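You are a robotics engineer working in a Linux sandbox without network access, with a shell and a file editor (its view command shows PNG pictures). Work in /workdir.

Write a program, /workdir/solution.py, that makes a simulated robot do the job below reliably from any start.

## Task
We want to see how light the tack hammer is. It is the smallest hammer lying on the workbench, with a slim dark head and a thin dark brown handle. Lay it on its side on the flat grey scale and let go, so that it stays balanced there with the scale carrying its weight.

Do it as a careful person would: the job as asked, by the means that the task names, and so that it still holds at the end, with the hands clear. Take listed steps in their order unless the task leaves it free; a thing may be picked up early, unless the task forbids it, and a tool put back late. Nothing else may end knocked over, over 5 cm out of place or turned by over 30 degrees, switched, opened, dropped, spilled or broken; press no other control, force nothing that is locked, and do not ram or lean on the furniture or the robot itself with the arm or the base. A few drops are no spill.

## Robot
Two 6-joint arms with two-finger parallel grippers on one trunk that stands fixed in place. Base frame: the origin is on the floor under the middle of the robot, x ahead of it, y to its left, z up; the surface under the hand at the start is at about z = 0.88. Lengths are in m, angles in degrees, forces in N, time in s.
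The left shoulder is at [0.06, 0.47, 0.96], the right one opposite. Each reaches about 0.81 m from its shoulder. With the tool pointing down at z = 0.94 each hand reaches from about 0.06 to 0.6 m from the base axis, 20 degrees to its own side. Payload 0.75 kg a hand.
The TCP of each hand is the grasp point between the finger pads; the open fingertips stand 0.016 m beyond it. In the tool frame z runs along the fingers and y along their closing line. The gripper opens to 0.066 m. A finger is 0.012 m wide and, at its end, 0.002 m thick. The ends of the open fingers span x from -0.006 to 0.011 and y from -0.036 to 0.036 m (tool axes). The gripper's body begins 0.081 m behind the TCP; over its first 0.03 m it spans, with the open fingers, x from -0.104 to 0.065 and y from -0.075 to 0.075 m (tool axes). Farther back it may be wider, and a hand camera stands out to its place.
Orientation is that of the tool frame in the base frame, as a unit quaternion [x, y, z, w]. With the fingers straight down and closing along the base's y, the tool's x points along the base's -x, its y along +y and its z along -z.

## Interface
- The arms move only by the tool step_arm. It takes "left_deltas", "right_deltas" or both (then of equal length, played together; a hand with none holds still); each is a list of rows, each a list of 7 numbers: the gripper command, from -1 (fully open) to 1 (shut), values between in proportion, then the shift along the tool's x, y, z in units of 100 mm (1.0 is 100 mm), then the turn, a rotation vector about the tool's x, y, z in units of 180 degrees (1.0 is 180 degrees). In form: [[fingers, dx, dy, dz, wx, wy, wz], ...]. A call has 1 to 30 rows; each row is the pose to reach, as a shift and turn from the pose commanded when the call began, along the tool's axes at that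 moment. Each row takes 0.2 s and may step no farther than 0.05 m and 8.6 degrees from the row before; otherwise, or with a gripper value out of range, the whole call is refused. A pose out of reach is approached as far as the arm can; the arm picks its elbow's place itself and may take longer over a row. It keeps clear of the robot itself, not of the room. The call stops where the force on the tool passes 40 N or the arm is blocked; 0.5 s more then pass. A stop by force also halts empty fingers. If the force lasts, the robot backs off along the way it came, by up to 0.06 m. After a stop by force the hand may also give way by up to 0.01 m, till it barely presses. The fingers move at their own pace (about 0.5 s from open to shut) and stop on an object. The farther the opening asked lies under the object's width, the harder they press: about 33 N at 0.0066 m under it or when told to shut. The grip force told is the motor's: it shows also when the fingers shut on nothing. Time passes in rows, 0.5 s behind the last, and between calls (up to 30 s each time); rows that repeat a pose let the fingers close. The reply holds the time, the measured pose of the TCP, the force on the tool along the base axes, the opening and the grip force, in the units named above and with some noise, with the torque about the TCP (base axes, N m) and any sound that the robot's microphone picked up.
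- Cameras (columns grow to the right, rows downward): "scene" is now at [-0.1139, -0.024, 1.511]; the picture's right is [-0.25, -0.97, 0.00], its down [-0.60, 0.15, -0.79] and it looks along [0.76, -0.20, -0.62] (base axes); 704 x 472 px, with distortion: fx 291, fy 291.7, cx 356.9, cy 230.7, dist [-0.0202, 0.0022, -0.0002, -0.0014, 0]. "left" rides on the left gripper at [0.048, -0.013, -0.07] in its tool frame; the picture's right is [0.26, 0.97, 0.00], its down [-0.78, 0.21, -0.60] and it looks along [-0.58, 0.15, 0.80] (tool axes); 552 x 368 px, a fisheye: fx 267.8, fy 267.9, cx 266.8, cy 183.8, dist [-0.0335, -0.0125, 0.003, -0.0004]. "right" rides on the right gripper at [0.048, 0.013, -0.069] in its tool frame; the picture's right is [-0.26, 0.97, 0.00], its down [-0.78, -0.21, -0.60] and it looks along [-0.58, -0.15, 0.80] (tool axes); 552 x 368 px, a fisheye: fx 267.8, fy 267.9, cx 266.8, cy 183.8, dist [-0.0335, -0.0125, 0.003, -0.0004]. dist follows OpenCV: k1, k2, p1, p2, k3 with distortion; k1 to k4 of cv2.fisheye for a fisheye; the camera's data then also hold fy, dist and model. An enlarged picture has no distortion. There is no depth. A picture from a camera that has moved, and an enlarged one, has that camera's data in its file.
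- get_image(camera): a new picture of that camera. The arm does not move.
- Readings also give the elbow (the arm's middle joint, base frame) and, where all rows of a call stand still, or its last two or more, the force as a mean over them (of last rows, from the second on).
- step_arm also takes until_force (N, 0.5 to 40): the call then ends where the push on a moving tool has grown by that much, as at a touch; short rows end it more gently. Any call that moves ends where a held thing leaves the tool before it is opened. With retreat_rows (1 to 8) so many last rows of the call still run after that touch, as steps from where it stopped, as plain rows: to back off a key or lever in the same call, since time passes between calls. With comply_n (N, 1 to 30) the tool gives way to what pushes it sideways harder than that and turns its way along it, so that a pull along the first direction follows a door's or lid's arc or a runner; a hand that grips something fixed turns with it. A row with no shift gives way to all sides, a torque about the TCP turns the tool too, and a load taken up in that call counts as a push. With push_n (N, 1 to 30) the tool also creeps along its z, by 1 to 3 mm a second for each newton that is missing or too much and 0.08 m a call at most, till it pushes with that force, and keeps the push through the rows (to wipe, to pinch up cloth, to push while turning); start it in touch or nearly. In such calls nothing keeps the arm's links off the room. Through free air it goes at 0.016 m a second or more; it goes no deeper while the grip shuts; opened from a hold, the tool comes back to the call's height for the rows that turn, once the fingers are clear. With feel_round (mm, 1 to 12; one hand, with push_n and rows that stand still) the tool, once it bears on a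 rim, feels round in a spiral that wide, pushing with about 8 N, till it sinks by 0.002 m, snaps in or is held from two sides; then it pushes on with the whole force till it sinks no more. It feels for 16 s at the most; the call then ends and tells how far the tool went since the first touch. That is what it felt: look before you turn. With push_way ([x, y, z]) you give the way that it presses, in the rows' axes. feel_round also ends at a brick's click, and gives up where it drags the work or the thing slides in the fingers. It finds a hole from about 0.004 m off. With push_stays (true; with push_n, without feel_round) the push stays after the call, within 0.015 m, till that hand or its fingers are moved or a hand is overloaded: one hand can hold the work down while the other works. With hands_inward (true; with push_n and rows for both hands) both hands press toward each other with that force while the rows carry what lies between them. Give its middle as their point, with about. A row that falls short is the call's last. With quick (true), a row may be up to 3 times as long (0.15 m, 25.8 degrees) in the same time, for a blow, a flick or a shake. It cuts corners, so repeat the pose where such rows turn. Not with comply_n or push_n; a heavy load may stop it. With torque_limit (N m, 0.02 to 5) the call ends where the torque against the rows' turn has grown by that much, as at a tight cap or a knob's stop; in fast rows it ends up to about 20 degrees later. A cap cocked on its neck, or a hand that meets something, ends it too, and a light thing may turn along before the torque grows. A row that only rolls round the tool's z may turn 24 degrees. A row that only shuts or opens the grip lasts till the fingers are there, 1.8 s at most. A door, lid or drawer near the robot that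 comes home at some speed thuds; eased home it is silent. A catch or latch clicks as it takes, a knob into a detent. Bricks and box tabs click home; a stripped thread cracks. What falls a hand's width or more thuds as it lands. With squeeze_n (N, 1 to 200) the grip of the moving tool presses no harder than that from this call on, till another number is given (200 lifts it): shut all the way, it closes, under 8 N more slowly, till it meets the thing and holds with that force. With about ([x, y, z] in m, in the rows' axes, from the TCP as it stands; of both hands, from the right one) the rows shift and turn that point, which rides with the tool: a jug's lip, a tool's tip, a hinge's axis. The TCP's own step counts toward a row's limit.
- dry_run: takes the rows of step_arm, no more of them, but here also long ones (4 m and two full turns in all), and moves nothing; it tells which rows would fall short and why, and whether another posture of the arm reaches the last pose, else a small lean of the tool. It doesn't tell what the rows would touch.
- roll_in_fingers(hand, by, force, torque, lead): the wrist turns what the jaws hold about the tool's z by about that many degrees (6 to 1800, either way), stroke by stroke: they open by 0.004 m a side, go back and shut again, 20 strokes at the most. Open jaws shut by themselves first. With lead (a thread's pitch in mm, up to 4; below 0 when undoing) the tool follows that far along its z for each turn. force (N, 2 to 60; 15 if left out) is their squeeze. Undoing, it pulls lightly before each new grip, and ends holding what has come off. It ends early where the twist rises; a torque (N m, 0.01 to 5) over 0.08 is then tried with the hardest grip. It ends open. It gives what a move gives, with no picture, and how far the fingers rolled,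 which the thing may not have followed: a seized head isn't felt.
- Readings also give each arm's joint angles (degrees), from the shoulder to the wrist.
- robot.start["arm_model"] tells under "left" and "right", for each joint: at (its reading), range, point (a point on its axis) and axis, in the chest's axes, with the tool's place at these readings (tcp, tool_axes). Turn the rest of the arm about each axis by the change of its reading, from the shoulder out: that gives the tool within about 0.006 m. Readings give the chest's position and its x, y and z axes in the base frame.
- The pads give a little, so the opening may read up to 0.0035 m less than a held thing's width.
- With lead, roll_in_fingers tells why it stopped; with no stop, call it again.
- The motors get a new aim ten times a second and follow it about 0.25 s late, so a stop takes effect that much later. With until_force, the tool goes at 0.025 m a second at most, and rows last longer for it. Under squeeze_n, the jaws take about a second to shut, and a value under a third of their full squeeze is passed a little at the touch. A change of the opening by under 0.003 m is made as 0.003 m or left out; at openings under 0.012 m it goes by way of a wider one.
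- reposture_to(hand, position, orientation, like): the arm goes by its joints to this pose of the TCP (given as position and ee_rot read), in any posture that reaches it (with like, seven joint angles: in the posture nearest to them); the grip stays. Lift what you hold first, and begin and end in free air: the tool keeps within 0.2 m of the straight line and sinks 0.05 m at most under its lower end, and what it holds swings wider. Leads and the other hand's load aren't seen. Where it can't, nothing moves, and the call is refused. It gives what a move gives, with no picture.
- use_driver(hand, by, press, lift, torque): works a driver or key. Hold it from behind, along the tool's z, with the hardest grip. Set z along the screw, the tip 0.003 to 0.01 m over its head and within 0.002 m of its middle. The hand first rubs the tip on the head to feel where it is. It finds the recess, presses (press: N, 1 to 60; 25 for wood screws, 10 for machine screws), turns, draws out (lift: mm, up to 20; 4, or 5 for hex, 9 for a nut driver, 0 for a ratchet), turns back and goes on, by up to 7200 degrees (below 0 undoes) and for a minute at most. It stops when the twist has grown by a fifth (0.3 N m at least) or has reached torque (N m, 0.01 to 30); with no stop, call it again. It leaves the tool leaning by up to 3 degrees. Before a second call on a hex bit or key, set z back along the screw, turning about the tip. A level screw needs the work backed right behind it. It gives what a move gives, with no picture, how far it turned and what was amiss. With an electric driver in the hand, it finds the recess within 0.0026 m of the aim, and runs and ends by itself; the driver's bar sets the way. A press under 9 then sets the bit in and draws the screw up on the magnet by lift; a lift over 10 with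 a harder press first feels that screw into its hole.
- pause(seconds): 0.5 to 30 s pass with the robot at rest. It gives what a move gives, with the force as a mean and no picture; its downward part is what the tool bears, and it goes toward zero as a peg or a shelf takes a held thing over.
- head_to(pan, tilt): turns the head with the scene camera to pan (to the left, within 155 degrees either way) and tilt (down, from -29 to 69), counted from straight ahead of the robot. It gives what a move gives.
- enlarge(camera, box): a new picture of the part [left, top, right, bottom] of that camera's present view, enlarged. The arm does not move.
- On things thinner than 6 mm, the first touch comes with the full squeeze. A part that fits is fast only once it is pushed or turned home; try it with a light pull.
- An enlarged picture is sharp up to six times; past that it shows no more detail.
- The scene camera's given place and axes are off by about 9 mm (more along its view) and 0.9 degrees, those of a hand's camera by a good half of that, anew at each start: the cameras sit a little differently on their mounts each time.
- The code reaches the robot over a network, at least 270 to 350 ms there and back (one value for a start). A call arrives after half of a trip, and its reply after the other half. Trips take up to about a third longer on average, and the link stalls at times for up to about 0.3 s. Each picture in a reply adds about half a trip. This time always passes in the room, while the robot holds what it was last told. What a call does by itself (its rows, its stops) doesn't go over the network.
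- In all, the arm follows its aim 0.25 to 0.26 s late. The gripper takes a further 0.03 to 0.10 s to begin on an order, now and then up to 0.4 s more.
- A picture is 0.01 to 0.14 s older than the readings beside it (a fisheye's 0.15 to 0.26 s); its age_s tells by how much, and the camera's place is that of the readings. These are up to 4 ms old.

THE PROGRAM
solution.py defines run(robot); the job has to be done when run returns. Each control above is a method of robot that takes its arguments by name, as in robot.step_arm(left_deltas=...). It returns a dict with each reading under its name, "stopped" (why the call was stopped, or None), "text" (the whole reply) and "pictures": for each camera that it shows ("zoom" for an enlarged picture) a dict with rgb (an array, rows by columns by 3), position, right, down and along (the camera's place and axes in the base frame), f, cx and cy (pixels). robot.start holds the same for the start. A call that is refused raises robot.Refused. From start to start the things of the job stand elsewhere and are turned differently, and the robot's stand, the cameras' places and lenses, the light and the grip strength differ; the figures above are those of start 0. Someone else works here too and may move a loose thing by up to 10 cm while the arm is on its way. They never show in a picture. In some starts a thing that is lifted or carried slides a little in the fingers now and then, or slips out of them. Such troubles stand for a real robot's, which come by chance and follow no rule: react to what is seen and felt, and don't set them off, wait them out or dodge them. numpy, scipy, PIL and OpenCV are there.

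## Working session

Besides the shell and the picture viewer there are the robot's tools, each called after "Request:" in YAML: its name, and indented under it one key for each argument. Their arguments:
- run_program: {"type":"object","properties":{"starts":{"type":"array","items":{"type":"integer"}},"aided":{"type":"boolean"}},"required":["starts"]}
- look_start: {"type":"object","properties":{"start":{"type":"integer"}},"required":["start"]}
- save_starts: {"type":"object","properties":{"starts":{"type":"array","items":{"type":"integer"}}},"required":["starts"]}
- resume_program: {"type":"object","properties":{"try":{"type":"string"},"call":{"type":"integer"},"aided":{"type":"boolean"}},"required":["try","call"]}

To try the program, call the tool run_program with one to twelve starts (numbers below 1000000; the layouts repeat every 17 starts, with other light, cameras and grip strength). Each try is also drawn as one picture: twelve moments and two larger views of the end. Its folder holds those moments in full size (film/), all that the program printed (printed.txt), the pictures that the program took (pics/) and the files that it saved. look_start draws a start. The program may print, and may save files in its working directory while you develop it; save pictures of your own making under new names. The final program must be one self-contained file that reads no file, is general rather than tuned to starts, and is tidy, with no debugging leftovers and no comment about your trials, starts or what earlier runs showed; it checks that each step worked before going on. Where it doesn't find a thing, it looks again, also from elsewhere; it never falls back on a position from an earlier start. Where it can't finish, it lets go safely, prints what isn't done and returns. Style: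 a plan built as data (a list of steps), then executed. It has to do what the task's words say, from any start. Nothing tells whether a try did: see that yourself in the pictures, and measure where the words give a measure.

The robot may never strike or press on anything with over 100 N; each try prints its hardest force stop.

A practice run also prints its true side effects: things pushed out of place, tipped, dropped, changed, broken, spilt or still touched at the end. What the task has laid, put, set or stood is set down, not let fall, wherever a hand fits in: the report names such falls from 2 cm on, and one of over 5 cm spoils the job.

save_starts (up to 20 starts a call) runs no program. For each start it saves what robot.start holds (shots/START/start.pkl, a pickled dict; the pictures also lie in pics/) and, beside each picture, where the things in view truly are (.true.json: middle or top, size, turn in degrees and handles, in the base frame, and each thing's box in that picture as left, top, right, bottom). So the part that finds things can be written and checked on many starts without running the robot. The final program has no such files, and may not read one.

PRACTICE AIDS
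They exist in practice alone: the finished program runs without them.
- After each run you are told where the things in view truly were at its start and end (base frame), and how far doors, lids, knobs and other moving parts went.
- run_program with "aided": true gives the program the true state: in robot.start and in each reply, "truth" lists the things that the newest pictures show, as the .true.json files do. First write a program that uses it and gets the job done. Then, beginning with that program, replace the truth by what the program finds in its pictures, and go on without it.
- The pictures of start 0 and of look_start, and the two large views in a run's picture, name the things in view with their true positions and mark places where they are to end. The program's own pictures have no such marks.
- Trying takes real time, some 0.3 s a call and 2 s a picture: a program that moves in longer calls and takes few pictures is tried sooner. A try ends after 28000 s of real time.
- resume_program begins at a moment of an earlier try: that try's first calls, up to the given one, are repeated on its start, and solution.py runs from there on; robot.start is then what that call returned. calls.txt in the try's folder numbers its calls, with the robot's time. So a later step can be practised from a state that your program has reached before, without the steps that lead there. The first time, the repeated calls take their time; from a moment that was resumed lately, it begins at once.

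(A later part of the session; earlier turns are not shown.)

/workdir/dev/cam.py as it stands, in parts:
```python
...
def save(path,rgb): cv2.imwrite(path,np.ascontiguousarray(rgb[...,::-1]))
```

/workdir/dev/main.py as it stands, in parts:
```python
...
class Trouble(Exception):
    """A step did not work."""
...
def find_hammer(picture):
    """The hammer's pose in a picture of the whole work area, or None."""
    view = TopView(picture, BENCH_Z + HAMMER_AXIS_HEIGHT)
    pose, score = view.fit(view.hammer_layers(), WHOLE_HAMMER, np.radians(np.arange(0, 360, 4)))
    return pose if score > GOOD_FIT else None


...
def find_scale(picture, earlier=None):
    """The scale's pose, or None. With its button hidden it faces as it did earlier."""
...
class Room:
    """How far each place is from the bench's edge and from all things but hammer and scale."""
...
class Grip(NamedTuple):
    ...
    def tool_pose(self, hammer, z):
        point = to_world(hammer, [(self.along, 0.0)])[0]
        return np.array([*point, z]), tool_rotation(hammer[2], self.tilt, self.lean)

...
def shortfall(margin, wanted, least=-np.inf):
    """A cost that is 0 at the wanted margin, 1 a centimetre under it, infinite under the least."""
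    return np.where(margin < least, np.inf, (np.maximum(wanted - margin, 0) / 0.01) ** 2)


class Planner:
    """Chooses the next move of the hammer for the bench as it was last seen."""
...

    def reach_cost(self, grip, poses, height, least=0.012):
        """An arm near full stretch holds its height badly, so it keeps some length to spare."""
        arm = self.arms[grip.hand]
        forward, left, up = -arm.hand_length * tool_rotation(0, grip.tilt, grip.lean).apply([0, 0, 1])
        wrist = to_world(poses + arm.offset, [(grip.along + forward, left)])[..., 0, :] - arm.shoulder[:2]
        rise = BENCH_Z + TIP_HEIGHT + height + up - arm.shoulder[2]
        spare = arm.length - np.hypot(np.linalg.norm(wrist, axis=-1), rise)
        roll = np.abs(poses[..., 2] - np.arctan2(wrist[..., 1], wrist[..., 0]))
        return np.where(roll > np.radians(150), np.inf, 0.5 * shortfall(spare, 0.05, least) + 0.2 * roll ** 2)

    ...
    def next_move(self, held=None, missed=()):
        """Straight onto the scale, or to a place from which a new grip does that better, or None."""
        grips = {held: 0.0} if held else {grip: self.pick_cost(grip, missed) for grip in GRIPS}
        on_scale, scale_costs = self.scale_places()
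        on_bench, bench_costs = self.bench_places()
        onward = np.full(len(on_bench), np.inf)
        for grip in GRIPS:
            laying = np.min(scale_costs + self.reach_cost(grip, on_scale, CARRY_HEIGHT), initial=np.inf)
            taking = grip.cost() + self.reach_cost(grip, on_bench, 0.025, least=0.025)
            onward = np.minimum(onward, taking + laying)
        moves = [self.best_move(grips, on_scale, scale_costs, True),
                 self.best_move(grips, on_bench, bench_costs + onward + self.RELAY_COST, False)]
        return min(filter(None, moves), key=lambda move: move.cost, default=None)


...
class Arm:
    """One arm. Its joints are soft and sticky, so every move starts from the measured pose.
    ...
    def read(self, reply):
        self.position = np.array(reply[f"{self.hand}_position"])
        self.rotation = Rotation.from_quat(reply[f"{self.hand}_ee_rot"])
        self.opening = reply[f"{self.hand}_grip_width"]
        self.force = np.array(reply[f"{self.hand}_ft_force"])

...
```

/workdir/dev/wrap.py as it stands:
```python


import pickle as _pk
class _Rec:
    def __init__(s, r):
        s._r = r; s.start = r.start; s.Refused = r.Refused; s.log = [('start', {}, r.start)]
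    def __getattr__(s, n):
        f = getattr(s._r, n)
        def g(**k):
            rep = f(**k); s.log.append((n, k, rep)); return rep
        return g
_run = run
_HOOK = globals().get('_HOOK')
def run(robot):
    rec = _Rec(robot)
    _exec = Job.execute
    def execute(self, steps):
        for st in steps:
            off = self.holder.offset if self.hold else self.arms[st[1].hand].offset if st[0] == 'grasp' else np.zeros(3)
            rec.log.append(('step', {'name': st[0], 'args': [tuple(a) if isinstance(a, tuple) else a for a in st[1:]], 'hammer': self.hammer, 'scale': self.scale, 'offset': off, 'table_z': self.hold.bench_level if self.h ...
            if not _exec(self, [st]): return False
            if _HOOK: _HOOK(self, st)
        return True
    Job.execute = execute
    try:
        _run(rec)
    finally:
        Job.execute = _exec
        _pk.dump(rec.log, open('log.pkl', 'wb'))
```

```bash
cd /workdir && cp dev/main.py solution.py && python dev/trace.py 018_start5230 - 120 182
```

```text
100 120 r n1 cmd[ 0.0  0.0 -3.0] got[ 0.5  0.6 -0.2] p[414  89 903] e[ 26   1 -31] F[11 21  3] w66.0  
101 121 r n1 cmd[ 0.0 -0.0 -3.0] got[ 0.1  0.1 -1.1] p[414  89 902] e[ 26   1 -31] F[12 27  6] w65.8  
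102 122 r n1 cmd[-0.0 -0.0 -3.0] got[0.0 0.1 0.0] p[414  89 902] e[ 26   1 -31] F[12 24  8] w65.8  
103 123 r n1 cmd[ 0.0 -0.0 -3.0] got[-0.1  0.1 -0.1] p[414  89 902] e[ 26   1 -32] F[11 22  9] w65.6  
104 124 r n1 cmd[ 0.0  0.0 -3.0] got[-0.1  0.3 -0.1] p[414  89 902] e[ 26   1 -32] F[ 7 18  9] w65.3  
105 125 r n1 cmd[0.0 0.0 6.0] got[-0.1 -0.4  0.5] p[414  89 902] e[ 26   1 -32] F[4 6 2] w66.0  
106 127 r n3 cmd[0.0 0.0 0.0] got[0.6 0.5 0.3] p[414  89 903] e[ 26   1 -32] F[ 6 14  4] w17.2  
== lift [] off [18.9 15.8 -3.6] tz 0.902
107 129 r n5 cmd[-0.0  0.0 41.2] got[-0.8 -1.9 32.7] p[414  87 936] e[ 26   0 -31] F[ -9 -21  -8] w17.2  
108 130 r n1 cmd[-0.0  0.0  8.5] got[ 0.1  0.1 12.8] p[414  88 948] e[ 26   1 -31] F[-13 -24  -7] w17.2  
== carry [] off [18.9 15.8 -3.6] tz 0.902
109 132 r n3 cmd[  6.3 -29.5  16.7] got[  6.0 -27.8  -2.0] p[420  60 946] e[ 26  -1 -29] F[19 34  1] w17.2  
110 133 r n3 cmd[  8.5 -29.9   0.7] got[  8.2 -30.5   0.5] p[428  29 947] e[ 26   0 -30] F[16 27  0] w17.2  
111 134 r n2 cmd[  8.4 -27.5   0.2] got[  8.7 -27.6   1.5] p[437   2 948] e[ 26   0 -30] F[16 24  0] w17.2  
112 136 r n2 cmd[  7.9 -28.0  -1.3] got[  7.2 -27.4  -1.1] p[444 -26 947] e[ 26   0 -30] F[14 21 -2] w17.2  
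113 137 r n2 cmd[ 8.0 -6.8 -0.2] got[ 8.2 -7.8 -0.5] p[452 -34 947] e[ 30   0 -30] F[15 22 -2] w17.2  
114 138 r n2 cmd[ 7.0 -5.3  0.3] got[ 6.2 -4.7  0.5] p[458 -38 947] e[ 34   0 -30] F[15 20 -2] w17.2  
115 139 r n2 cmd[ 7.8 -6.9 -0.2] got[ 7.4 -7.1  0.0] p[466 -45 947] e[ 38   0 -30] F[12 15 -3] w17.2  
116 140 r n2 cmd[ 7.2 -6.3 -0.2] got[ 6.9 -6.9 -0.8] p[472 -52 946] e[ 42   1 -30] F[ 8  8 -6] w17.2  
117 141 r n2 cmd[ 7.0 -6.1  0.6] got[ 7.0 -6.3  0.9] p[480 -59 947] e[ 47   0 -30] F[ 9 10 -5] w17.2  
118 143 r n2 cmd[ 6.5 -6.6 -0.3] got[ 7.0 -7.0  1.2] p[486 -66 948] e[ 51   0 -30] F[ 5  5 -8] w17.2  
119 144 r n2 cmd[ 6.0 -6.5 -1.5] got[ 4.2 -6.8  0.5] p[491 -72 949] e[ 55   0 -30] F[ -4  -4 -10] w17.2  
120 145 r n2 cmd[ 8.1 -6.8 -2.0] got[ 7.5 -6.4  8.9] p[498 -79 958] e[ 59   0 -31] F[-13  -8  -7] w17.2  
121 146 r n2 cmd[  6.8  -7.7 -10.9] got[ 7.1 -7.2 -2.2] p[505 -86 956] e[ 63   0 -31] F[-18 -12  -5] w17.2  
122 148 r n2 cmd[ 5.8 -7.9 -8.7] got[ 6.4 -8.2 -8.8] p[512 -94 947] e[ 67   0 -30] F[-19 -13  -5] w17.2  
123 149 r n2 cmd[ 5.4 -7.4  0.1] got[ 6.1 -7.2  0.3] p[ 518 -101  947] e[ 70   0 -30] F[-20 -12  -5] w17.2  
124 150 r n2 cmd[ 5.3 -8.0 -0.2] got[ 5.6 -8.1 -1.0] p[ 523 -110  946] e[ 75   0 -30] F[-21 -12  -5] w17.2  
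125 151 r n2 cmd[ 5.6 -7.9  0.8] got[ 7.1 -8.1  1.1] p[ 530 -118  947] e[ 79   0 -30] F[-21 -10  -4] w17.2  
== check_scale [] off [18.9 15.8 -3.6] tz 0.902
== set_down [] off [18.9 15.8 -3.6] tz 0.902
127 153 r n1 cmd[-0.0 -0.0 -3.0] got[ 0.4  0.4 -0.3] p[ 531 -117  947] e[ 79   0 -30] F[-6 -3  1] w17.2  
128 154 r n1 cmd[-0.0  0.0 -3.0] got[ 0.8  1.0 -1.5] p[ 532 -116  946] e[ 79  -1 -30] F[4 3 6] w17.2  
129 155 r n1 cmd[-0.0  0.0 -3.0] got[-0.5 -0.5 -3.7] p[ 531 -117  942] e[ 79   0 -30] F[4 2 4] w17.2  
130 156 r n1 cmd[-0.0 -0.0 -3.0] got[ 0.6  0.2 -1.6] p[ 532 -116  940] e[ 79  -1 -30] F[3 2 5] w17.2  
131 157 r n1 cmd[ 0.0  0.0 -3.0] got[-0.2 -0.1 -3.0] p[ 532 -117  937] e[ 79  -1 -30] F[4 2 4] w17.2  
132 158 r n1 cmd[-0.0 -0.0 -3.0] got[-0.5 -0.1 -2.5] p[ 531 -117  935] e[ 79  -1 -30] F[2 2 4] w17.2  
133 159 r n1 cmd[-0.0  0.0 -3.0] got[ 0.2 -0.2 -3.9] p[ 531 -117  931] e[ 79  -1 -30] F[4 2 4] w17.2  
134 160 r n1 cmd[-0.0  0.0 -3.0] got[ 0.4  0.4 -2.3] p[ 532 -116  928] e[ 79  -1 -30] F[3 1 4] w17.2  
135 161 r n1 cmd[-0.0  0.0 -3.0] got[ 0.0  0.2 -3.2] p[ 532 -116  925] e[ 79  -1 -30] F[3 1 6] w17.2  
136 162 r n1 cmd[-0.0 -0.0 -3.0] got[ 0.1  0.0 -1.7] p[ 532 -116  924] e[ 79  -1 -30] F[3 1 5] w17.2  
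137 163 r n1 cmd[-0.0 -0.0 -3.0] got[ 0.2  0.1 -3.5] p[ 532 -116  920] e[ 79  -1 -30] F[3 3 5] w17.2  
138 164 r n1 cmd[-0.0 -0.0 -3.0] got[ 0.2  0.5 -0.6] p[ 532 -116  920] e[ 79  -1 -31] F[3 1 5] w17.2  
139 165 r n1 cmd[ 0.0 -0.0 -3.0] got[ 0.5  0.5 -0.7] p[ 533 -115  919] e[ 79  -1 -31] F[6 3 9] w17.2  
140 166 r n1 cmd[0.0 0.0 3.0] got[0.1 0.1 0.0] p[ 533 -115  919] e[ 79  -1 -31] F[ 0 -1  6] w17.2  
141 167 r n1 cmd[0.0 0.0 3.0] got[-0.1  0.0  0.1] p[ 533 -115  919] e[ 79  -1 -31] F[-8 -4  0] w17.2  
142 168 r n1 cmd[0.0 0.0 3.0] got[-0.8 -0.2  0.3] p[ 532 -115  919] e[ 79   0 -31] F[-13  -8  -3] w17.2  
143 169 r n1 cmd[0.0 0.0 3.0] got[-1.0 -1.0 -0.1] p[ 531 -116  919] e[ 79   0 -30] F[-16  -8  -4] w17.2  
144 170 r n1 cmd[-0.0  0.0  3.0] got[-0.8 -0.1  0.0] p[ 530 -116  919] e[ 79   0 -30] F[-11  -5  -3] w17.2  
145 171 r n1 cmd[-0.0  0.0  3.0] got[-0.7 -1.1  0.6] p[ 529 -118  920] e[ 79   0 -30] F[-16  -8  -5] w17.2  
146 172 r n3 cmd[0.0 0.0 0.0] got[0.4 0.4 1.6] p[ 530 -117  921] e[ 79   0 -30] F[-9 -4 -3] w50.2  
== survey [] off [0.0 0.0 0.0] tz 0.0
147 174 r n4 cmd[-0.0 -0.0 35.7] got[-0.4 -0.4 20.6] p[ 529 -118  942] e[ 79   1 -29] F[-2 -1 -8] w50.2  
148 175 r n2 cmd[-0.0 -0.0 15.1] got[ 0.1  0.5 13.2] p[ 530 -117  955] e[ 79   2 -29] F[ 0 -1 -8] w50.2  
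149 177 r n3 cmd[-10.9 -63.0  33.4] got[ -7.7 -61.0  39.2] p[ 522 -178  994] e[ 79   1 -29] F[20  9  1] w50.2  
150 180 r n12 cmd[-241.8 -242.0   85.7] got[-245.2 -245.2   90.8] p[ 277 -423 1085] e[ 0  1 -1] F[11  3  6] w50.2  
== check_result [] off [0.0 0.0 0.0] tz 0.0
```

```bash
cd /workdir && python - <<'E'
import glob,pickle,numpy as np
rows=[]
for p in sorted(glob.glob('runs/*/log.pkl')):
    b=int(p.split('/')[1][:3])
    if b<5: continue
    log=pickle.load(open(p,'rb')); step=None; F=[]
    for n,k,r in log[1:]:
        if n=='step': step=k['name']; continue
        if n=='step_arm':
            h='left' if 'left_deltas' in k else 'right'
            F.append((np.linalg.norm(r[h+'_ft_force']),step,h,bool(r['stopped']) and 'force' in r['stopped']))
    F.sort(reverse=True)
    rows.append((F[0][0],p.split('/')[1],[(round(f),s,h[0]) for f,s,h,_ in F[:4]],sum(f[0]>30 for f in F),sum(f[3] for f in F)))
rows.sort(reverse=True)
for r in rows[:16]: print(r[1:])
print(len(rows),np.percentile([r[0] for r in rows],[10,50,90]))
E
```

```text
('018_start5230', [(39, 'grasp', 'r'), (38, 'carry', 'r'), (36, 'grasp', 'r'), (36, 'grasp', 'r')], np.int64(10), 0)
('005_start108', [(39, 'set_down', 'l'), (38, 'carry', 'l'), (37, 'set_down', 'l'), (37, 'carry', 'l')], np.int64(5), 1)
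('005_start114', [(36, 'lift', 'r'), (32, 'grasp', 'r'), (31, 'carry', 'r'), (29, 'lift', 'r')], np.int64(3), 0)
('009_start222', [(34, 'carry', 'l'), (34, 'carry', 'l'), (31, 'carry', 'l'), (29, 'carry', 'l')], np.int64(3), 0)
('009_start228', [(34, 'carry', 'l'), (34, 'carry', 'l'), (34, 'carry', 'l'), (32, 'set_down', 'l')], np.int64(6), 0)
('008_start216', [(34, 'grasp', 'r'), (32, 'carry', 'r'), (31, 'lift', 'r'), (28, 'grasp', 'r')], np.int64(3), 0)
('014_start257', [(33, 'grasp', 'r'), (33, 'grasp', 'r'), (33, 'grasp', 'r'), (32, 'grasp', 'r')], np.int64(9), 0)
('007_start208', [(33, 'carry', 'r'), (31, 'grasp', 'r'), (30, 'grasp', 'r'), (29, 'carry', 'r')], np.int64(2), 0)
('013_start112', [(33, 'carry', 'l'), (32, 'carry', 'l'), (29, 'carry', 'l'), (27, 'grasp', 'l')], np.int64(2), 0)
('006_start112', [(33, 'carry', 'l'), (30, 'carry', 'l'), (29, 'carry', 'l'), (27, 'grasp', 'l')], np.int64(1), 0)
('007_start215', [(32, 'carry', 'r'), (30, 'carry', 'r'), (30, 'carry', 'r'), (28, 'carry', 'r')], np.int64(1), 0)
('007_start214', [(32, 'carry', 'l'), (31, 'carry', 'l'), (30, 'carry', 'l'), (29, 'carry', 'r')], np.int64(3), 0)
('010_start239', [(32, 'carry', 'l'), (31, 'carry', 'l'), (31, 'carry', 'l'), (31, 'carry', 'l')], np.int64(4), 0)
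('005_start113', [(32, 'carry', 'r'), (31, 'carry', 'r'), (30, 'carry', 'r'), (29, 'carry', 'r')], np.int64(3), 0)
('013_start227', [(32, 'carry', 'r'), (31, 'grasp', 'r'), (26, 'carry', 'r'), (26, 'carry', 'l')], np.int64(2), 0)
('007_start206', [(32, 'carry', 'l'), (31, 'set_down', 'l'), (30, 'carry', 'l'), (29, 'carry', 'l')], np.int64(3), 0)
67 [25.66075421 28.54995622 33.22466168]
```

```bash
cd /workdir && python dev/trace.py 018_start5230 - 86 121; python dev/trace.py 005_start108 carry,set_down,check_scale | grep -B8 -A12 STOP | cut -c1-170; python - <<'E'
import pickle
log=pickle.load(open('/workdir/runs/005_start108/log.pkl','rb'))
for n,k,r in log[1:]:
    if r.get('stopped'): print(r['text'][:900])
E
```

```text
== check_result [] off [0.0 0.0 0.0] tz 0.0
== sight [('right', 0.04, 30, 0)] off [0.0 0.0 0.0] tz 0.0
75 92 r n3 cmd[0.0 0.0 0.0] got[0.0 0.0 0.0] p[ 279 -419 1080] e[0 0 0] F[0 0 0] w66.0  
76 96 r n16 cmd[  34.7  447.1 -105.2] got[  33.2  440.6 -108.1] p[312  21 971] e[ 30  -1 -30] F[ -5 -18  -2] w66.0  
80 99 r n3 cmd[ 49.4  37.0 -32.8] got[ 49.9  40.1 -32.4] p[363  63 939] e[ 28   0 -30] F[-10 -22  -4] w66.0  
== grasp [('right', 0.04, 30, 0)] off [18.9 15.8 -3.6] tz 0.0
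84 103 r n4 cmd[49.2 23.3  0.0] got[46.8 22.6  0.0] p[410  86 939] e[ 26   0 -30] F[-16 -29  -5] w66.0  
85 104 r n2 cmd[  1.9   0.3 -15.0] got[ 2.9  3.2 -8.6] p[413  89 930] e[ 26   0 -30] F[2 6 6] w66.0  
86 105 r n1 cmd[-1.0 -2.9 -6.4] got[ -1.8  -3.3 -22.0] p[411  86 908] e[ 26  -1 -29] F[10 20  2] w66.0  
87 107 r n2 cmd[ 0.8  0.4 15.6] got[ 0.4 -2.8 -1.5] p[411  83 907] e[ 26  -1 -29] F[-3 -4 -9] w66.0  
88 108 r n2 cmd[ 0.4  3.2 17.1] got[ 2.2  1.5 12.4] p[414  84 919] e[ 26   0 -30] F[ 0 -1 -9] w66.0  
89 109 r n1 cmd[-0.0 -0.0 -3.0] got[-0.4  0.5  1.0] p[413  85 920] e[ 26   0 -30] F[-1 -4 -7] w66.0  
90 110 r n1 cmd[-0.0 -0.0 -3.0] got[ 0.7  1.0 -0.4] p[414  86 920] e[ 26   0 -30] F[18 34  2] w66.0  
91 111 r n1 cmd[ 0.0  0.0 -3.0] got[-0.8  0.4 -1.9] p[413  86 918] e[ 26   0 -30] F[16 32  1] w66.0  
92 112 r n1 cmd[ 0.0  0.0 -3.0] got[ 0.2  0.7 -1.0] p[413  87 917] e[ 26   0 -30] F[16 32  3] w66.0  
93 113 r n1 cmd[ 0.0  0.0 -3.0] got[-0.1 -0.3 -3.5] p[413  87 914] e[ 26   0 -30] F[12 23 -1] w66.0  
94 114 r n1 cmd[ 0.0  0.0 -3.0] got[ 0.2  0.2 -1.2] p[413  87 912] e[ 26   0 -30] F[15 30  1] w66.0  
95 115 r n1 cmd[ 0.0  0.0 -3.0] got[ 0.2  0.4 -0.8] p[414  87 912] e[ 26   0 -31] F[15 28  2] w66.0  
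96 116 r n1 cmd[ 0.0 -0.0 -3.0] got[ 0.0 -0.1 -3.2] p[414  87 908] e[ 26   0 -31] F[14 29  2] w66.0  
97 117 r n1 cmd[-0.0  0.0 -3.0] got[-0.4 -0.2 -2.5] p[413  87 906] e[ 26   0 -31] F[14 27  3] w66.0  
98 118 r n1 cmd[-0.0 -0.0 -3.0] got[ 0.1  0.5 -1.2] p[413  88 905] e[ 26   0 -31] F[13 25  2] w66.0  
99 119 r n1 cmd[-0.0  0.0 -3.0] got[ 0.2  0.5 -1.1] p[414  88 904] e[ 26   1 -31] F[12 24  3] w66.0  
100 120 r n1 cmd[ 0.0  0.0 -3.0] got[ 0.5  0.6 -0.2] p[414  89 903] e[ 26   1 -31] F[11 21  3] w66.0  
101 121 r n1 cmd[ 0.0 -0.0 -3.0] got[ 0.1  0.1 -1.1] p[414  89 902] e[ 26   1 -31] F[12 27  6] w65.8  
36 49 l n3 cmd[  2.7 -33.6  -0.8] got[  2.6 -27.9  14.7] p[465  48 968] e[-48   0 -36] F[-13  14  -6] w17.3  
37 50 l n3 cmd[  2.6 -38.4 -15.5] got[  3.1 -39.3 -14.6] p[468   8 953] e[-48   0 -35] F[-14  19  -6] w17.3  
38 52 l n3 cmd[  1.9 -31.8  -0.9] got[  2.0 -32.5  -2.5] p[470 -24 950] e[-48   0 -35] F[-16  22  -6] w17.3  
39 54 l n3 cmd[  2.3 -32.0   1.6] got[  2.3 -33.2   0.1] p[472 -57 951] e[-48   0 -35] F[-20  25  -7] w17.3  
40 55 l n3 cmd[  2.5 -31.5   1.5] got[  4.1 -33.0   7.7] p[476 -90 958] e[-48   0 -35] F[-9 15 -2] w17.3  
41 56 l n1 cmd[-1.6  1.5 -6.2] got[ -2.5   3.0 -40.6] p[474 -87 918] e[-47   0 -32] F[ 22 -30  -2] w17.3  
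== check_scale [] off [-15.0 -26.9  -2.8] tz 0.9071
== set_down [] off [-15.0 -26.9  -2.8] tz 0.9071
43 58 l n1 cmd[-0.0  0.0 -3.0] got[-0.5 -0.2 -1.3] p[473 -87 916] e[-47   0 -32] F[ 3 -2  0] w17.3 STOP 
== carry [] off [-15.0 -26.9  -2.8] tz 0.9071
45 62 l n3 cmd[-38.3  -2.2   9.9] got[-37.3  -0.8 -15.8] p[436 -87 926] e[-48   0 -33] F[ 21 -32   0] w17.3  
46 64 l n4 cmd[39.0 -1.4 25.7] got[33.6 -2.6 51.9] p[469 -90 978] e[-48  -1 -37] F[  6 -10   4] w17.3  
47 65 l n2 cmd[  5.4   1.2 -26.2] got[  4.3   1.5 -24.3] p[474 -88 954] e[-48   0 -35] F[-9 12 -2] w17.3  
== check_scale [] off [-15.0 -26.9  -2.8] tz 0.9071
== set_down [] off [-15.0 -26.9  -2.8] tz 0.9071
49 67 l n1 cmd[ 0.0 -0.0 -3.0] got[ 0.9 -0.6 -0.8] p[474 -89 953] e[-48   0 -36] F[ 6 -8  5] w17.3  
50 68 l n1 cmd[-0.0 -0.0 -3.0] got[ 0.4  0.6 -4.2] p[475 -88 949] e[-48   0 -35] F[  7 -10   4] w17.3  
51 69 l n1 cmd[-0.0  0.0 -3.0] got[ 0.1  0.0 -4.0] p[475 -88 945] e[-48   0 -35] F[  7 -10   5] w17.3  
52 70 l n1 cmd[-0.0 -0.0 -3.0] got[ 0.3 -0.2 -3.6] p[475 -89 941] e[-48   0 -35] F[  7 -11   5] w17.3  
53 71 l n1 cmd[-0.0  0.0 -3.0] got[ 0.2  0.0 -3.2] p[476 -89 938] e[-48   0 -35] F[  8 -11   4] w17.3  
54 72 l n1 cmd[ 0.0 -0.0 -3.0] got[ 0.1 -0.3 -2.2] p[476 -89 936] e[-48   0 -35] F[  6 -12   4] w17.3  
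t: 58.4
left_position: [0.4733, -0.0874, 0.9164]
left_ee_rot: [0.387, 0.879, -0.11, 0.257]
left_ft_force: [3.0, -2.2, -0.3]
left_ft_torque: [-0.02, 0.04, -0.02]
left_grip_width: 0.0173
left_gripper_force: 33.0
left_joint angles: [54.6, 59.7, 0.0, 25.6, -4.7, 62.7, 8.0]
left_elbow: [0.2271, 0.2342, 1.0601]
right_position: [0.2797, -0.4193, 1.0789]
right_ee_rot: [0.001, 1.0, 0.006, -0.003]
right_ft_force: [3.3, 1.1, 4.8]
right_ft_torque: [-0.1, 0.31, 0.0]
right_grip_width: 0.0659
right_gripper_force: 0.1
right_joint angles: [12.3, -25.0, 0.0, 110.9, 0.8, 94.4, 12.4]
right_elbow: [-0.0108, -0.485, 1.257]
left joints allow a turn about the tool's z of: [180.0, -160.0]
chest position: [-0.0002, 0.0001, 0.96]
chest axes: [[1.0, 0.0, 0.0], [0.0, 1.0, 0.0], [0.0, 0.0, 1.0]]
head pan, tilt: [-0.1, 48.0]
stops so far: 1, the hardest at 40 N
stopped in row 1 (left hand): the force on the tool passe
```

```bash
cd /workdir && python - <<'E'
import glob,pickle,sys,numpy as np
sys.path.insert(0,'dev')
from scipy.spatial.transform import Rotation as R
D=[]
for p in sorted(glob.glob('runs/*/log.pkl')):
    b=int(p.split('/')[1][:3])
    if b<5: continue
    log=pickle.load(open(p,'rb')); step=None; st=log[0][2]; geo={}
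    for h in('left','right'):
        m=st['arm_model'][h]; s,e,w=np.array(m['point'])[[1,3,5]]
        geo[h]=(s+st['chest position'],np.linalg.norm(e-s)+np.linalg.norm(w-e),np.linalg.norm(m['tcp']-w))
    for n,k,r in log[1:]:
        if n=='step': step=k['name']; continue
        if n=='step_arm' and step in('grasp','lift','carry','set_down','sight'):
            h='left' if 'left_deltas' in k else 'right'; s,L,hl=geo[h]
            w=np.array(r[h+'_position'])-R.from_quat(r[h+'_ee_rot']).apply([0,0,hl])
            D.append((L-np.linalg.norm(w-s),np.linalg.norm(r[h+'_ft_force']),h=='right',step=='grasp',int(p.split('start')[1].split('/')[0])))
D=np.array(D,float)
print(L,hl)
for lo,hi in zip([-.02,.005,.015,.025,.035,.045,.055,.065,.08,.1,.13],[.005,.015,.025,.035,.045,.055,.065,.08,.1,.13,.4]):
    for right in(0,1):
        m=(D[:,0]>=lo)&(D[:,0]<hi)&(D[:,2]==right)
        if m.sum(): print(lo,hi,'LR'[right],m.sum(),np.percentile(D[m,1],[50,90,99,100]).round(0),end='   ')
    print()
m=(D[:,4]==5230)&(D[:,3]==1); print(D[m][:,:3].round(3)[[0,5,-12,-1]])
E
```

```text
0.6057956650392902 0.19970866280659935
-0.02 0.005 L 7 [12. 25. 36. 37.]   -0.02 0.005 R 10 [ 7. 19. 22. 23.]   
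0.005 0.015 L 18 [14. 26. 38. 39.]   0.005 0.015 R 7 [24. 35. 38. 39.]   
0.015 0.025 R 38 [28. 34. 37. 38.]   
0.025 0.035 L 78 [11. 29. 35. 38.]   0.025 0.035 R 106 [12. 28. 33. 33.]   
0.035 0.045 L 157 [11. 26. 31. 34.]   0.035 0.045 R 76 [12. 29. 33. 33.]   
0.045 0.055 L 438 [10. 27. 33. 34.]   0.045 0.055 R 113 [ 9. 27. 31. 32.]   
0.055 0.065 L 704 [11. 24. 29. 31.]   0.055 0.065 R 136 [ 9. 24. 29. 30.]   
0.065 0.08 L 732 [10. 24. 28. 29.]   0.065 0.08 R 145 [12. 26. 29. 29.]   
0.08 0.1 L 761 [ 9. 23. 26. 27.]   0.08 0.1 R 89 [21. 25. 26. 26.]   
0.1 0.13 L 825 [11. 21. 24. 26.]   0.1 0.13 R 126 [14. 23. 24. 24.]   
0.13 0.4 L 996 [10. 19. 22. 24.]   0.13 0.4 R 661 [ 8. 19. 21. 22.]   
[[4.3000e-02 2.4443e+01 0.0000e+00]
 [4.9000e-02 6.6950e+00 0.0000e+00]
 [1.7000e-02 3.1963e+01 1.0000e+00]
 [2.2000e-02 1.5905e+01 1.0000e+00]]
```

```bash
cd /workdir && cp dev/main.py dev/main_v2.py && python - <<'E'
p='dev/main.py'; s=open(p).read()
s=s.replace('''    def reach_cost(self, grip, poses, height, least=0.012):
        """An arm near full stretch holds its height badly, so it keeps some length to spare."""''','''    def reach_cost(self, grip, poses, height, wanted=0.05, least=0.012):
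        """An arm keeps length to spare: at full stretch it sags, and its friction reads as a push."""''')
s=s.replace('''        return np.where(roll > np.radians(150), np.inf, 0.5 * shortfall(spare, 0.05, least) + 0.2 * roll ** 2)''',
'''        cost = 0.5 * shortfall(spare, wanted, least) + 0.2 * roll ** 2
        return np.where(roll > np.radians(150), np.inf, cost)''')
s=s.replace('''self.reach_cost(grip, on_bench, 0.025, least=0.025)''','''self.reach_cost(grip, on_bench, 0.025, wanted=0.085, least=0.025)''')
open(p,'w').write(s)
E
cat > dev/t_plan3.py <<'E'
import glob,pickle,sys,types,numpy as np
sys.path.insert(0,'/workdir/dev')
import main, main_v2
def spare(M,arm,grip,pose,height):
    p,r=grip.tool_pose(pose,M.BENCH_Z+M.TIP_HEIGHT+height)
    return arm.length-np.linalg.norm(p-r.apply([0,0,arm.hand_length])-arm.shoulder)
seen={}
for p in sorted(glob.glob('/workdir/runs/*/log.pkl'),reverse=True):
    n=int(p.split('start')[1].split('/')[0])
    if int(p.split('/')[3][:3])>=5: seen.setdefault(n%17,p)
for lay in sorted(seen):
    log=pickle.load(open(seen[lay],'rb')); st=log[0][2]
    pic=next(r['pictures']['zoom'] for n,k,r in log if n=='enlarge')
    out=[]
    for M in(main_v2,main):
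        rob=types.SimpleNamespace(start=st); arms={h:M.Arm(rob,h) for h in M.SIDES}
        h,s=M.find_hammer(pic),M.find_scale(pic); room=M.Room(pic,h,s)
        mv=M.Planner(arms,h,s,room).next_move(); g=mv.path[-1]
        t=f"{mv.grip.hand[0]}{mv.grip.tilt} {'S' if mv.onto_scale else 'B'} ({g[0]:.2f},{g[1]:.2f},{np.degrees(g[2]):.0f}) sp{spare(M,arms[mv.grip.hand],mv.grip,g,0.045)*1000:.0f} c{mv.cost:.1f}"
        if not mv.onto_scale:
            m2=M.Planner(arms,g,s,room).next_move(); a=arms[m2.grip.hand]
            t+=f" -> {m2.grip.hand[0]}{m2.grip.tilt} {'S' if m2.onto_scale else 'B'} take{spare(M,a,m2.grip,g,0.025)*1000:.0f} lay{spare(M,a,m2.grip,m2.path[-1],0.045)*1000:.0f}"
        out.append(t)
    print(lay,' | '.join(o.ljust(62) for o in out),flush=True)
E
python dev/t_plan3.py
```

```text
0 l20 B (0.35,0.02,0) sp51 c4.9 -> r30 S take50 lay234           | l25 B (0.35,0.02,15) sp51 c6.5 -> r25 S take50 lay217         
1 l30 S (0.35,-0.05,-38) sp44 c1.4                               | l30 S (0.35,-0.05,-38) sp44 c1.4                              
2 l35 S (0.32,-0.10,-75) sp35 c2.9                               | l35 S (0.32,-0.10,-75) sp35 c2.9                              
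3 l20 B (0.32,0.00,0) sp52 c4.5 -> r20 S take58 lay232           | l25 B (0.32,-0.01,0) sp48 c4.9 -> r20 S take71 lay232         
4 l20 B (0.35,0.03,15) sp57 c4.8 -> r30 S take49 lay230          | l10 B (0.35,0.03,45) sp47 c5.7 -> r25 S take49 lay214         
5 l20 B (0.35,0.05,45) sp55 c4.9 -> r30 S take53 lay236          | l20 B (0.34,0.05,60) sp56 c6.0 -> r25 S take45 lay218         
6 l20 B (0.32,0.05,15) sp83 c5.1 -> r30 S take48 lay114          | l20 B (0.34,0.05,60) sp56 c6.1 -> r25 S take45 lay97          
7 l30 S (0.45,0.02,-45) sp47 c2.1                                | l30 S (0.45,0.02,-45) sp47 c2.1                               
8 l20 S (0.40,0.05,-82) sp67 c1.0                                | l20 S (0.40,0.05,-82) sp67 c1.0                               
9 l20 S (0.25,-0.03,0) sp47 c1.1                                 | l20 S (0.25,-0.03,0) sp47 c1.1                                
10 l30 B (0.35,0.00,0) sp57 c5.0 -> r25 S take54 lay206           | l30 B (0.34,-0.01,0) sp51 c5.6 -> r20 S take64 lay191         
11 l25 B (0.35,0.05,30) sp64 c5.5 -> r30 S take46 lay86           | l25 B (0.34,0.02,15) sp57 c6.2 -> r20 S take45 lay63          
12 l20 B (0.32,0.02,15) sp58 c4.7 -> r20 S take51 lay214          | l20 B (0.32,0.02,30) sp51 c5.2 -> r20 S take56 lay214         
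13 l30 S (0.43,0.03,-90) sp53 c1.5                                | l30 S (0.43,0.03,-90) sp53 c1.5                               
14 l30 S (0.39,-0.00,-22) sp57 c2.0                               | l30 S (0.39,-0.00,-22) sp57 c2.0                              
15 l30 S (0.34,-0.05,-38) sp48 c1.7                               | l30 S (0.34,-0.05,-38) sp48 c1.7                              
16 l20 B (0.31,0.02,0) sp71 c4.6 -> r20 S take52 lay246           | l20 B (0.32,0.02,30) sp51 c5.1 -> r20 S take56 lay246         
```

```bash
cd /workdir && cp dev/main_v2.py dev/main.py && md5sum dev/main.py && cat > dev/hook_stop.py <<'E'


_send = Arm.send
def _low_limit_send(self, rows):
    _send(self, rows)
    if np.linalg.norm(self.force) > 35:
        raise Trouble(f"FAKE stop at {np.linalg.norm(self.force):.0f} N")
Arm.send = _low_limit_send
def _HOOK(job, step):
    if step[0] == 'sight': print(step[1])
E
cat dev/main.py dev/hook_stop.py dev/wrap.py > solution.py
```

```text
28345c417ce088e25ed8858d28c88ded  dev/main.py
```

Request:
run_program:
  starts: [5230,114]

```text
start 5230: the program ran to its end; ended at 176 s after 146 calls; force stops 1, the hardest at 40 N; side effects: none; picture: runs/019_start5230/film.png
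truly, at the start (base frame, m): tack hammer middle [0.592, 0.073, 0.89], turned -90.0 degrees; bench scale middle [0.534, -0.115, 0.889], turned -100.0 degrees; bench scale tare button middle [0.44, -0.154, 0.899], slid to -0.0 (shut 0.0, open 0.002); tack tray middle [0.61, 0.65, 0.891], turned -90.0 degrees; gripping tool drawer middle [0.529, 0.64, 0.746], slid to 0.0 (shut 0.0, open 0.36); finishing tool drawer middle [0.529, -0.36, 0.746], slid to 0.0 (shut 0.0, open 0.36); oil dish middle [0.445, -0.565, 0.894], turned -90.0 degrees; dowel middle [0.724, 0.663, 0.889], turned 89.0 degrees; dowel tray middle [0.73, 0.65, 0.891], turned -90.0 degrees; dowel middle [0.736, 0.69, 0.889], turned 84.0 degrees; dowel middle [0.724, 0.609, 0.889], turned 99.0 degrees; dowel middle [0.736, 0.636, 0.889], turned 94.0 degrees
truly, at the end (base frame, m): tack hammer middle [0.537, -0.052, 0.907], turned -8.0 degrees; bench scale middle [0.534, -0.115, 0.889], turned -100.0 degrees; oil dish middle [0.445, -0.565, 0.894], turned -90.0 degrees; sanding block middle [0.355, -0.66, 0.895], turned -78.0 degrees; bench scale tare button middle [0.44, -0.154, 0.899], slid to -0.0 (shut 0.0, open 0.002); steel bench block middle [0.535, -0.68, 0.892], turned -84.0 degrees; finishing tool drawer middle [0.529, -0.36, 0.746], slid to 0.0 (shut 0.0, open 0.36); tack tray middle [0.61, 0.65, 0.891], turned -90.0 degrees; vice jaw middle [0.285, -0.85, 0.949], slid to 0.0 (shut 0.0, open 0.08)
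truly, parts that move: bench scale tare button slides from 0 (shut) to 2 (open) mm: -0 at the start, -0 to -0 on the way, -0 at the end; gripping tool drawer slides from 0 (shut) to 360 (open) mm: 0 at the start, 0 to 0 on the way, 0 at the end; finishing tool drawer slides from 0 (shut) to 360 (open) mm: 0 at the start, 0 to 0 on the way, 0 at the end; vice jaw slides from 0 (shut) to 80 (open) mm: 0 at the start, 0 to 0 on the way, 0 at the end; measuring tool drawer slides from 0 (shut) to 360 (open) mm: 0 at the start, 0 to 0 on the way, 0 at the end
Grip(hand='left', along=0.04, tilt=25, lean=0)
Grip(hand='right', along=0.04, tilt=30, lean=0)
FAKE stop at 35 N
stopped in row 3 (right hand): the force on the tool passed its limit at 40 N (the readings are from after the stop); the commanded pose is now the measured one
FAKE stop at 36 N
FAKE stop at 37 N
done: the tack hammer lies on the scale

start 114: the program ran to its end; ended at 177 s after 148 calls; force stops 0; side effects: none; picture: runs/019_start114/film.png
truly, at the start (base frame, m): tack hammer middle [0.542, 0.073, 0.89], turned -90.0 degrees; bench scale middle [0.336, -0.188, 0.889], turned -15.0 degrees; tack tray middle [0.56, 0.65, 0.891], turned -90.0 degrees; bench scale tare button middle [0.367, -0.285, 0.899], slid to -0.0 (shut 0.0, open 0.002); gripping tool drawer middle [0.479, 0.64, 0.746], slid to 0.0 (shut 0.0, open 0.36); dowel middle [0.674, 0.663, 0.889], turned 89.0 degrees; dowel middle [0.674, 0.609, 0.889], turned 99.0 degrees; dowel tray middle [0.68, 0.65, 0.891], turned -90.0 degrees; dowel middle [0.686, 0.69, 0.889], turned 84.0 degrees; dowel middle [0.686, 0.636, 0.889], turned 94.0 degrees
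truly, at the end (base frame, m): tack hammer middle [0.396, -0.199, 0.907], turned -107.0 degrees; bench scale middle [0.336, -0.188, 0.889], turned -15.0 degrees; bench scale tare button middle [0.367, -0.285, 0.899], slid to -0.0 (shut 0.0, open 0.002); oil dish middle [0.395, -0.565, 0.894], turned -90.0 degrees; sanding block middle [0.305, -0.66, 0.895], turned -78.0 degrees; steel bench block middle [0.485, -0.68, 0.892], turned -84.0 degrees; finishing tool drawer middle [0.479, -0.36, 0.746], slid to 0.0 (shut 0.0, open 0.36); tack tray middle [0.56, 0.65, 0.891], turned -90.0 degrees; gripping tool drawer middle [0.479, 0.64, 0.746], slid to 0.0 (shut 0.0, open 0.36)
truly, parts that move: bench scale tare button slides from 0 (shut) to 2 (open) mm: -0 at the start, -0 to -0 on the way, -0 at the end; gripping tool drawer slides from 0 (shut) to 360 (open) mm: 0 at the start, 0 to 0 on the way, 0 at the end; finishing tool drawer slides from 0 (shut) to 360 (open) mm: 0 at the start, 0 to 0 on the way, 0 at the end; measuring tool drawer slides from 0 (shut) to 360 (open) mm: 0 at the start, 0 to 0 on the way, 0 at the end
Grip(hand='left', along=0.04, tilt=20, lean=0)
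Grip(hand='right', along=0.04, tilt=25, lean=0)
done: the tack hammer lies on the scale
```

```bash
cd /workdir && cp dev/main.py solution.py && python dev/trace.py 019_start5230 - 100 140 | cut -c1-150
```

```text
84 102 r n4 cmd[51.6 23.2  0.2] got[50.7 22.3 -0.5] p[412  84 939] e[ 26   0 -30] F[-15 -28  -5] w66.0  
85 104 r n1 cmd[ -0.2   0.1 -14.7] got[  2.0   1.6 -12.5] p[414  86 926] e[ 26   0 -30] F[5 8 5] w66.0  
86 104 r n1 cmd[-0.0 -0.0 -3.0] got[ 0.1  0.2 -2.7] p[414  86 924] e[ 26   0 -30] F[5 9 6] w66.0  
87 106 r n1 cmd[-0.0  0.0 -3.0] got[-0.4 -0.8 -7.0] p[414  85 916] e[ 26   0 -30] F[ 6 12  6] w66.0  
88 106 r n1 cmd[ 0.0 -0.0 -3.0] got[ 0.2  0.6 -1.4] p[414  86 915] e[ 26   0 -30] F[ 6 10  5] w66.0  
89 108 r n1 cmd[-0.0 -0.0 -3.0] got[-0.4 -0.3 -3.9] p[414  86 911] e[ 26   0 -30] F[ 7 11  5] w66.0  
90 108 r n1 cmd[ 0.0 -0.0 -3.0] got[ 0.0  0.1 -1.7] p[414  86 910] e[ 26   0 -30] F[ 6 10  5] w66.0  
91 110 r n1 cmd[ 0.0  0.0 -3.0] got[-0.4 -0.1 -5.0] p[414  86 904] e[ 26   0 -30] F[ 6 12  4] w66.0  
92 110 r n1 cmd[-0.0  0.0 -3.0] got[ 0.1  0.3 -0.1] p[414  86 904] e[ 26   0 -30] F[ 1 -1  4] w66.0  
93 112 r n1 cmd[-0.0  0.0 -3.0] got[ 0.3  0.5 -1.9] p[414  86 902] e[ 26   0 -30] F[ 5 11  8] w66.0  
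94 112 r n1 cmd[ 0.0  0.0 -3.0] got[ 0.0  0.3 -0.1] p[414  87 902] e[ 26   0 -30] F[ 6 13 10] w65.6  
95 113 r n1 cmd[ 0.0 -0.0 -3.0] got[0.2 0.4 0.0] p[414  87 902] e[ 26   0 -31] F[ 7 17 14] w65.1  
96 114 r n1 cmd[-0.0  0.0  6.0] got[-0.1 -0.2  0.1] p[414  87 902] e[ 26   0 -30] F[2 2 6] w65.6  
97 116 r n3 cmd[0.0 0.0 0.0] got[-1.8  0.8 -1.2] p[412  88 901] e[ 26   0 -30] F[ 7 16  8] w17.2  
== lift [] off [19.1 15.6 -3.7] tz 0.9024
98 118 r n5 cmd[-0.0 -0.0 43.1] got[ 0.3 -2.3 39.7] p[412  85 941] e[ 26   0 -30] F[-16 -31  -7] w17.2  
== lift [] off [19.1 15.6 -3.7] tz 0.9024
== carry [] off [19.1 15.6 -3.7] tz 0.9024
99 120 r n3 cmd[  7.9 -28.9  24.4] got[  2.7 -15.5 -14.4] p[415  70 927] e[ 26  -2 -28] F[-15 -30  -6] w17.2 STOP 
== lift [] off [19.1 15.6 -3.7] tz 0.9024
100 122 r n2 cmd[ 0.0  0.0 17.8] got[ 0.7  0.6 17.4] p[416  70 944] e[ 26  -1 -28] F[-16 -31  -8] w17.2  
== lift [] off [19.1 15.6 -3.7] tz 0.9024
== carry [] off [19.1 15.6 -3.7] tz 0.9024
101 124 r n2 cmd[  4.5 -14.0  21.4] got[  3.0 -11.2  -4.2] p[419  59 940] e[ 26  -1 -28] F[18 33  0] w17.2  
== lift [] off [19.1 15.6 -3.7] tz 0.9024
== carry [] off [19.1 15.6 -3.7] tz 0.9024
102 125 r n1 cmd[ 1.5 -2.8  7.6] got[ 1.1 -3.2  7.6] p[420  56 947] e[ 26   0 -30] F[17 30  1] w17.2  
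103 126 r n2 cmd[  8.5 -27.6   0.0] got[  7.6 -28.5   0.7] p[428  28 948] e[ 26   0 -30] F[15 26 -1] w17.2  
104 127 r n2 cmd[  9.0 -27.0  -0.7] got[  9.5 -25.9   0.4] p[437   2 948] e[ 26   0 -30] F[15 24 -2] w17.2  
105 129 r n3 cmd[  7.7 -29.0  -1.1] got[  8.1 -29.7  -2.0] p[445 -28 946] e[ 26   0 -30] F[10 15 -5] w17.2  
106 130 r n2 cmd[ 6.9 -5.4  0.9] got[ 7.3 -5.7  0.0] p[452 -34 946] e[ 30   0 -30] F[12 18 -2] w17.2  
107 131 r n2 cmd[ 6.8 -6.0  0.9] got[ 6.4 -5.1  2.3] p[459 -39 949] e[ 34   0 -30] F[16 20 -2] w17.2  
108 132 r n2 cmd[ 7.4 -7.2 -1.4] got[ 7.8 -6.9 -1.4] p[467 -46 947] e[ 38   0 -30] F[17 20 -2] w17.2  
109 134 r n2 cmd[ 6.4 -6.7  0.0] got[ 6.5 -6.7  0.2] p[473 -52 948] e[ 43   0 -30] F[17 19 -1] w17.2  
110 135 r n2 cmd[ 6.6 -6.6 -0.2] got[ 6.7 -7.5 -0.1] p[480 -60 948] e[ 46   0 -30] F[13 14 -4] w17.2  
111 136 r n2 cmd[ 6.4 -5.8 -0.1] got[ 6.7 -6.0  0.0] p[487 -66 948] e[ 51   0 -31] F[ 9 10 -6] w17.2  
112 137 r n2 cmd[ 6.1 -6.7 -0.1] got[ 3.4 -7.7  1.1] p[490 -74 949] e[ 54   0 -30] F[ -4  -3 -10] w17.2  
113 138 r n2 cmd[ 9.0 -6.0 -1.2] got[ 9.8 -6.8 12.1] p[500 -80 961] e[ 59   0 -31] F[-14 -10  -7] w17.2  
114 140 r n2 cmd[  5.4  -6.5 -13.3] got[ 4.9 -5.6 -6.6] p[505 -86 954] e[ 63   0 -31] F[-19 -12  -5] w17.2  
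```

```bash
cd /workdir && python - <<'E'
import sys,pickle,types,glob,numpy as np
sys.path.insert(0,'dev'); import main as M
from PIL import Image
log=pickle.load(open('runs/018_start5230/log.pkl','rb')); st=log[0][2]
i,k=[(i,k) for i,(n,k,r) in enumerate(log) if n=='step' and k['name']=='grasp'][-1]
pics=[r['pictures']['zoom'] for n,kk,r in log[:i] if n=='enlarge']; pic=pics[-3]
arms={h:M.Arm(types.SimpleNamespace(start=st),h) for h in M.SIDES}; arms['right'].offset=k['offset']
mv=M.Planner(arms,k['hammer'],k['scale'],M.Room(pic,k['hammer'],k['scale'])).next_move()
a=arms[mv.grip.hand]; p,r=mv.grip.tool_pose(k['hammer']+a.offset,M.BENCH_Z+M.TIP_HEIGHT+0.025)
print('first',k['args'],'replan',mv.grip,mv.onto_scale,'spare',a.length-np.linalg.norm(p-r.apply([0,0,a.hand_length])-a.shoulder))
W,H=400,280; sheet=Image.new('RGB',(4*W,3*H))
for i,d in enumerate(sorted(glob.glob('runs/017_start*'))):
    t=Image.open(sorted(glob.glob(d+'/pics/*_zoom.png'))[-1]).convert('RGB'); t.thumbnail((W,H)); sheet.paste(t,((i%4)*W,(i//4)*H))
sheet.save('/tmp/ends17.png')
E
md5sum solution.py runs/016_start300/solution.py runs/017_start312/solution.py
```

```text
first [('right', 0.04, 30, 0)] replan Grip(hand='right', along=0.04, tilt=35, lean=0) True spare 0.02826285924242955
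28345c417ce088e25ed8858d28c88ded  solution.py
28345c417ce088e25ed8858d28c88ded  runs/016_start300/solution.py
28345c417ce088e25ed8858d28c88ded  runs/017_start312/solution.py
```

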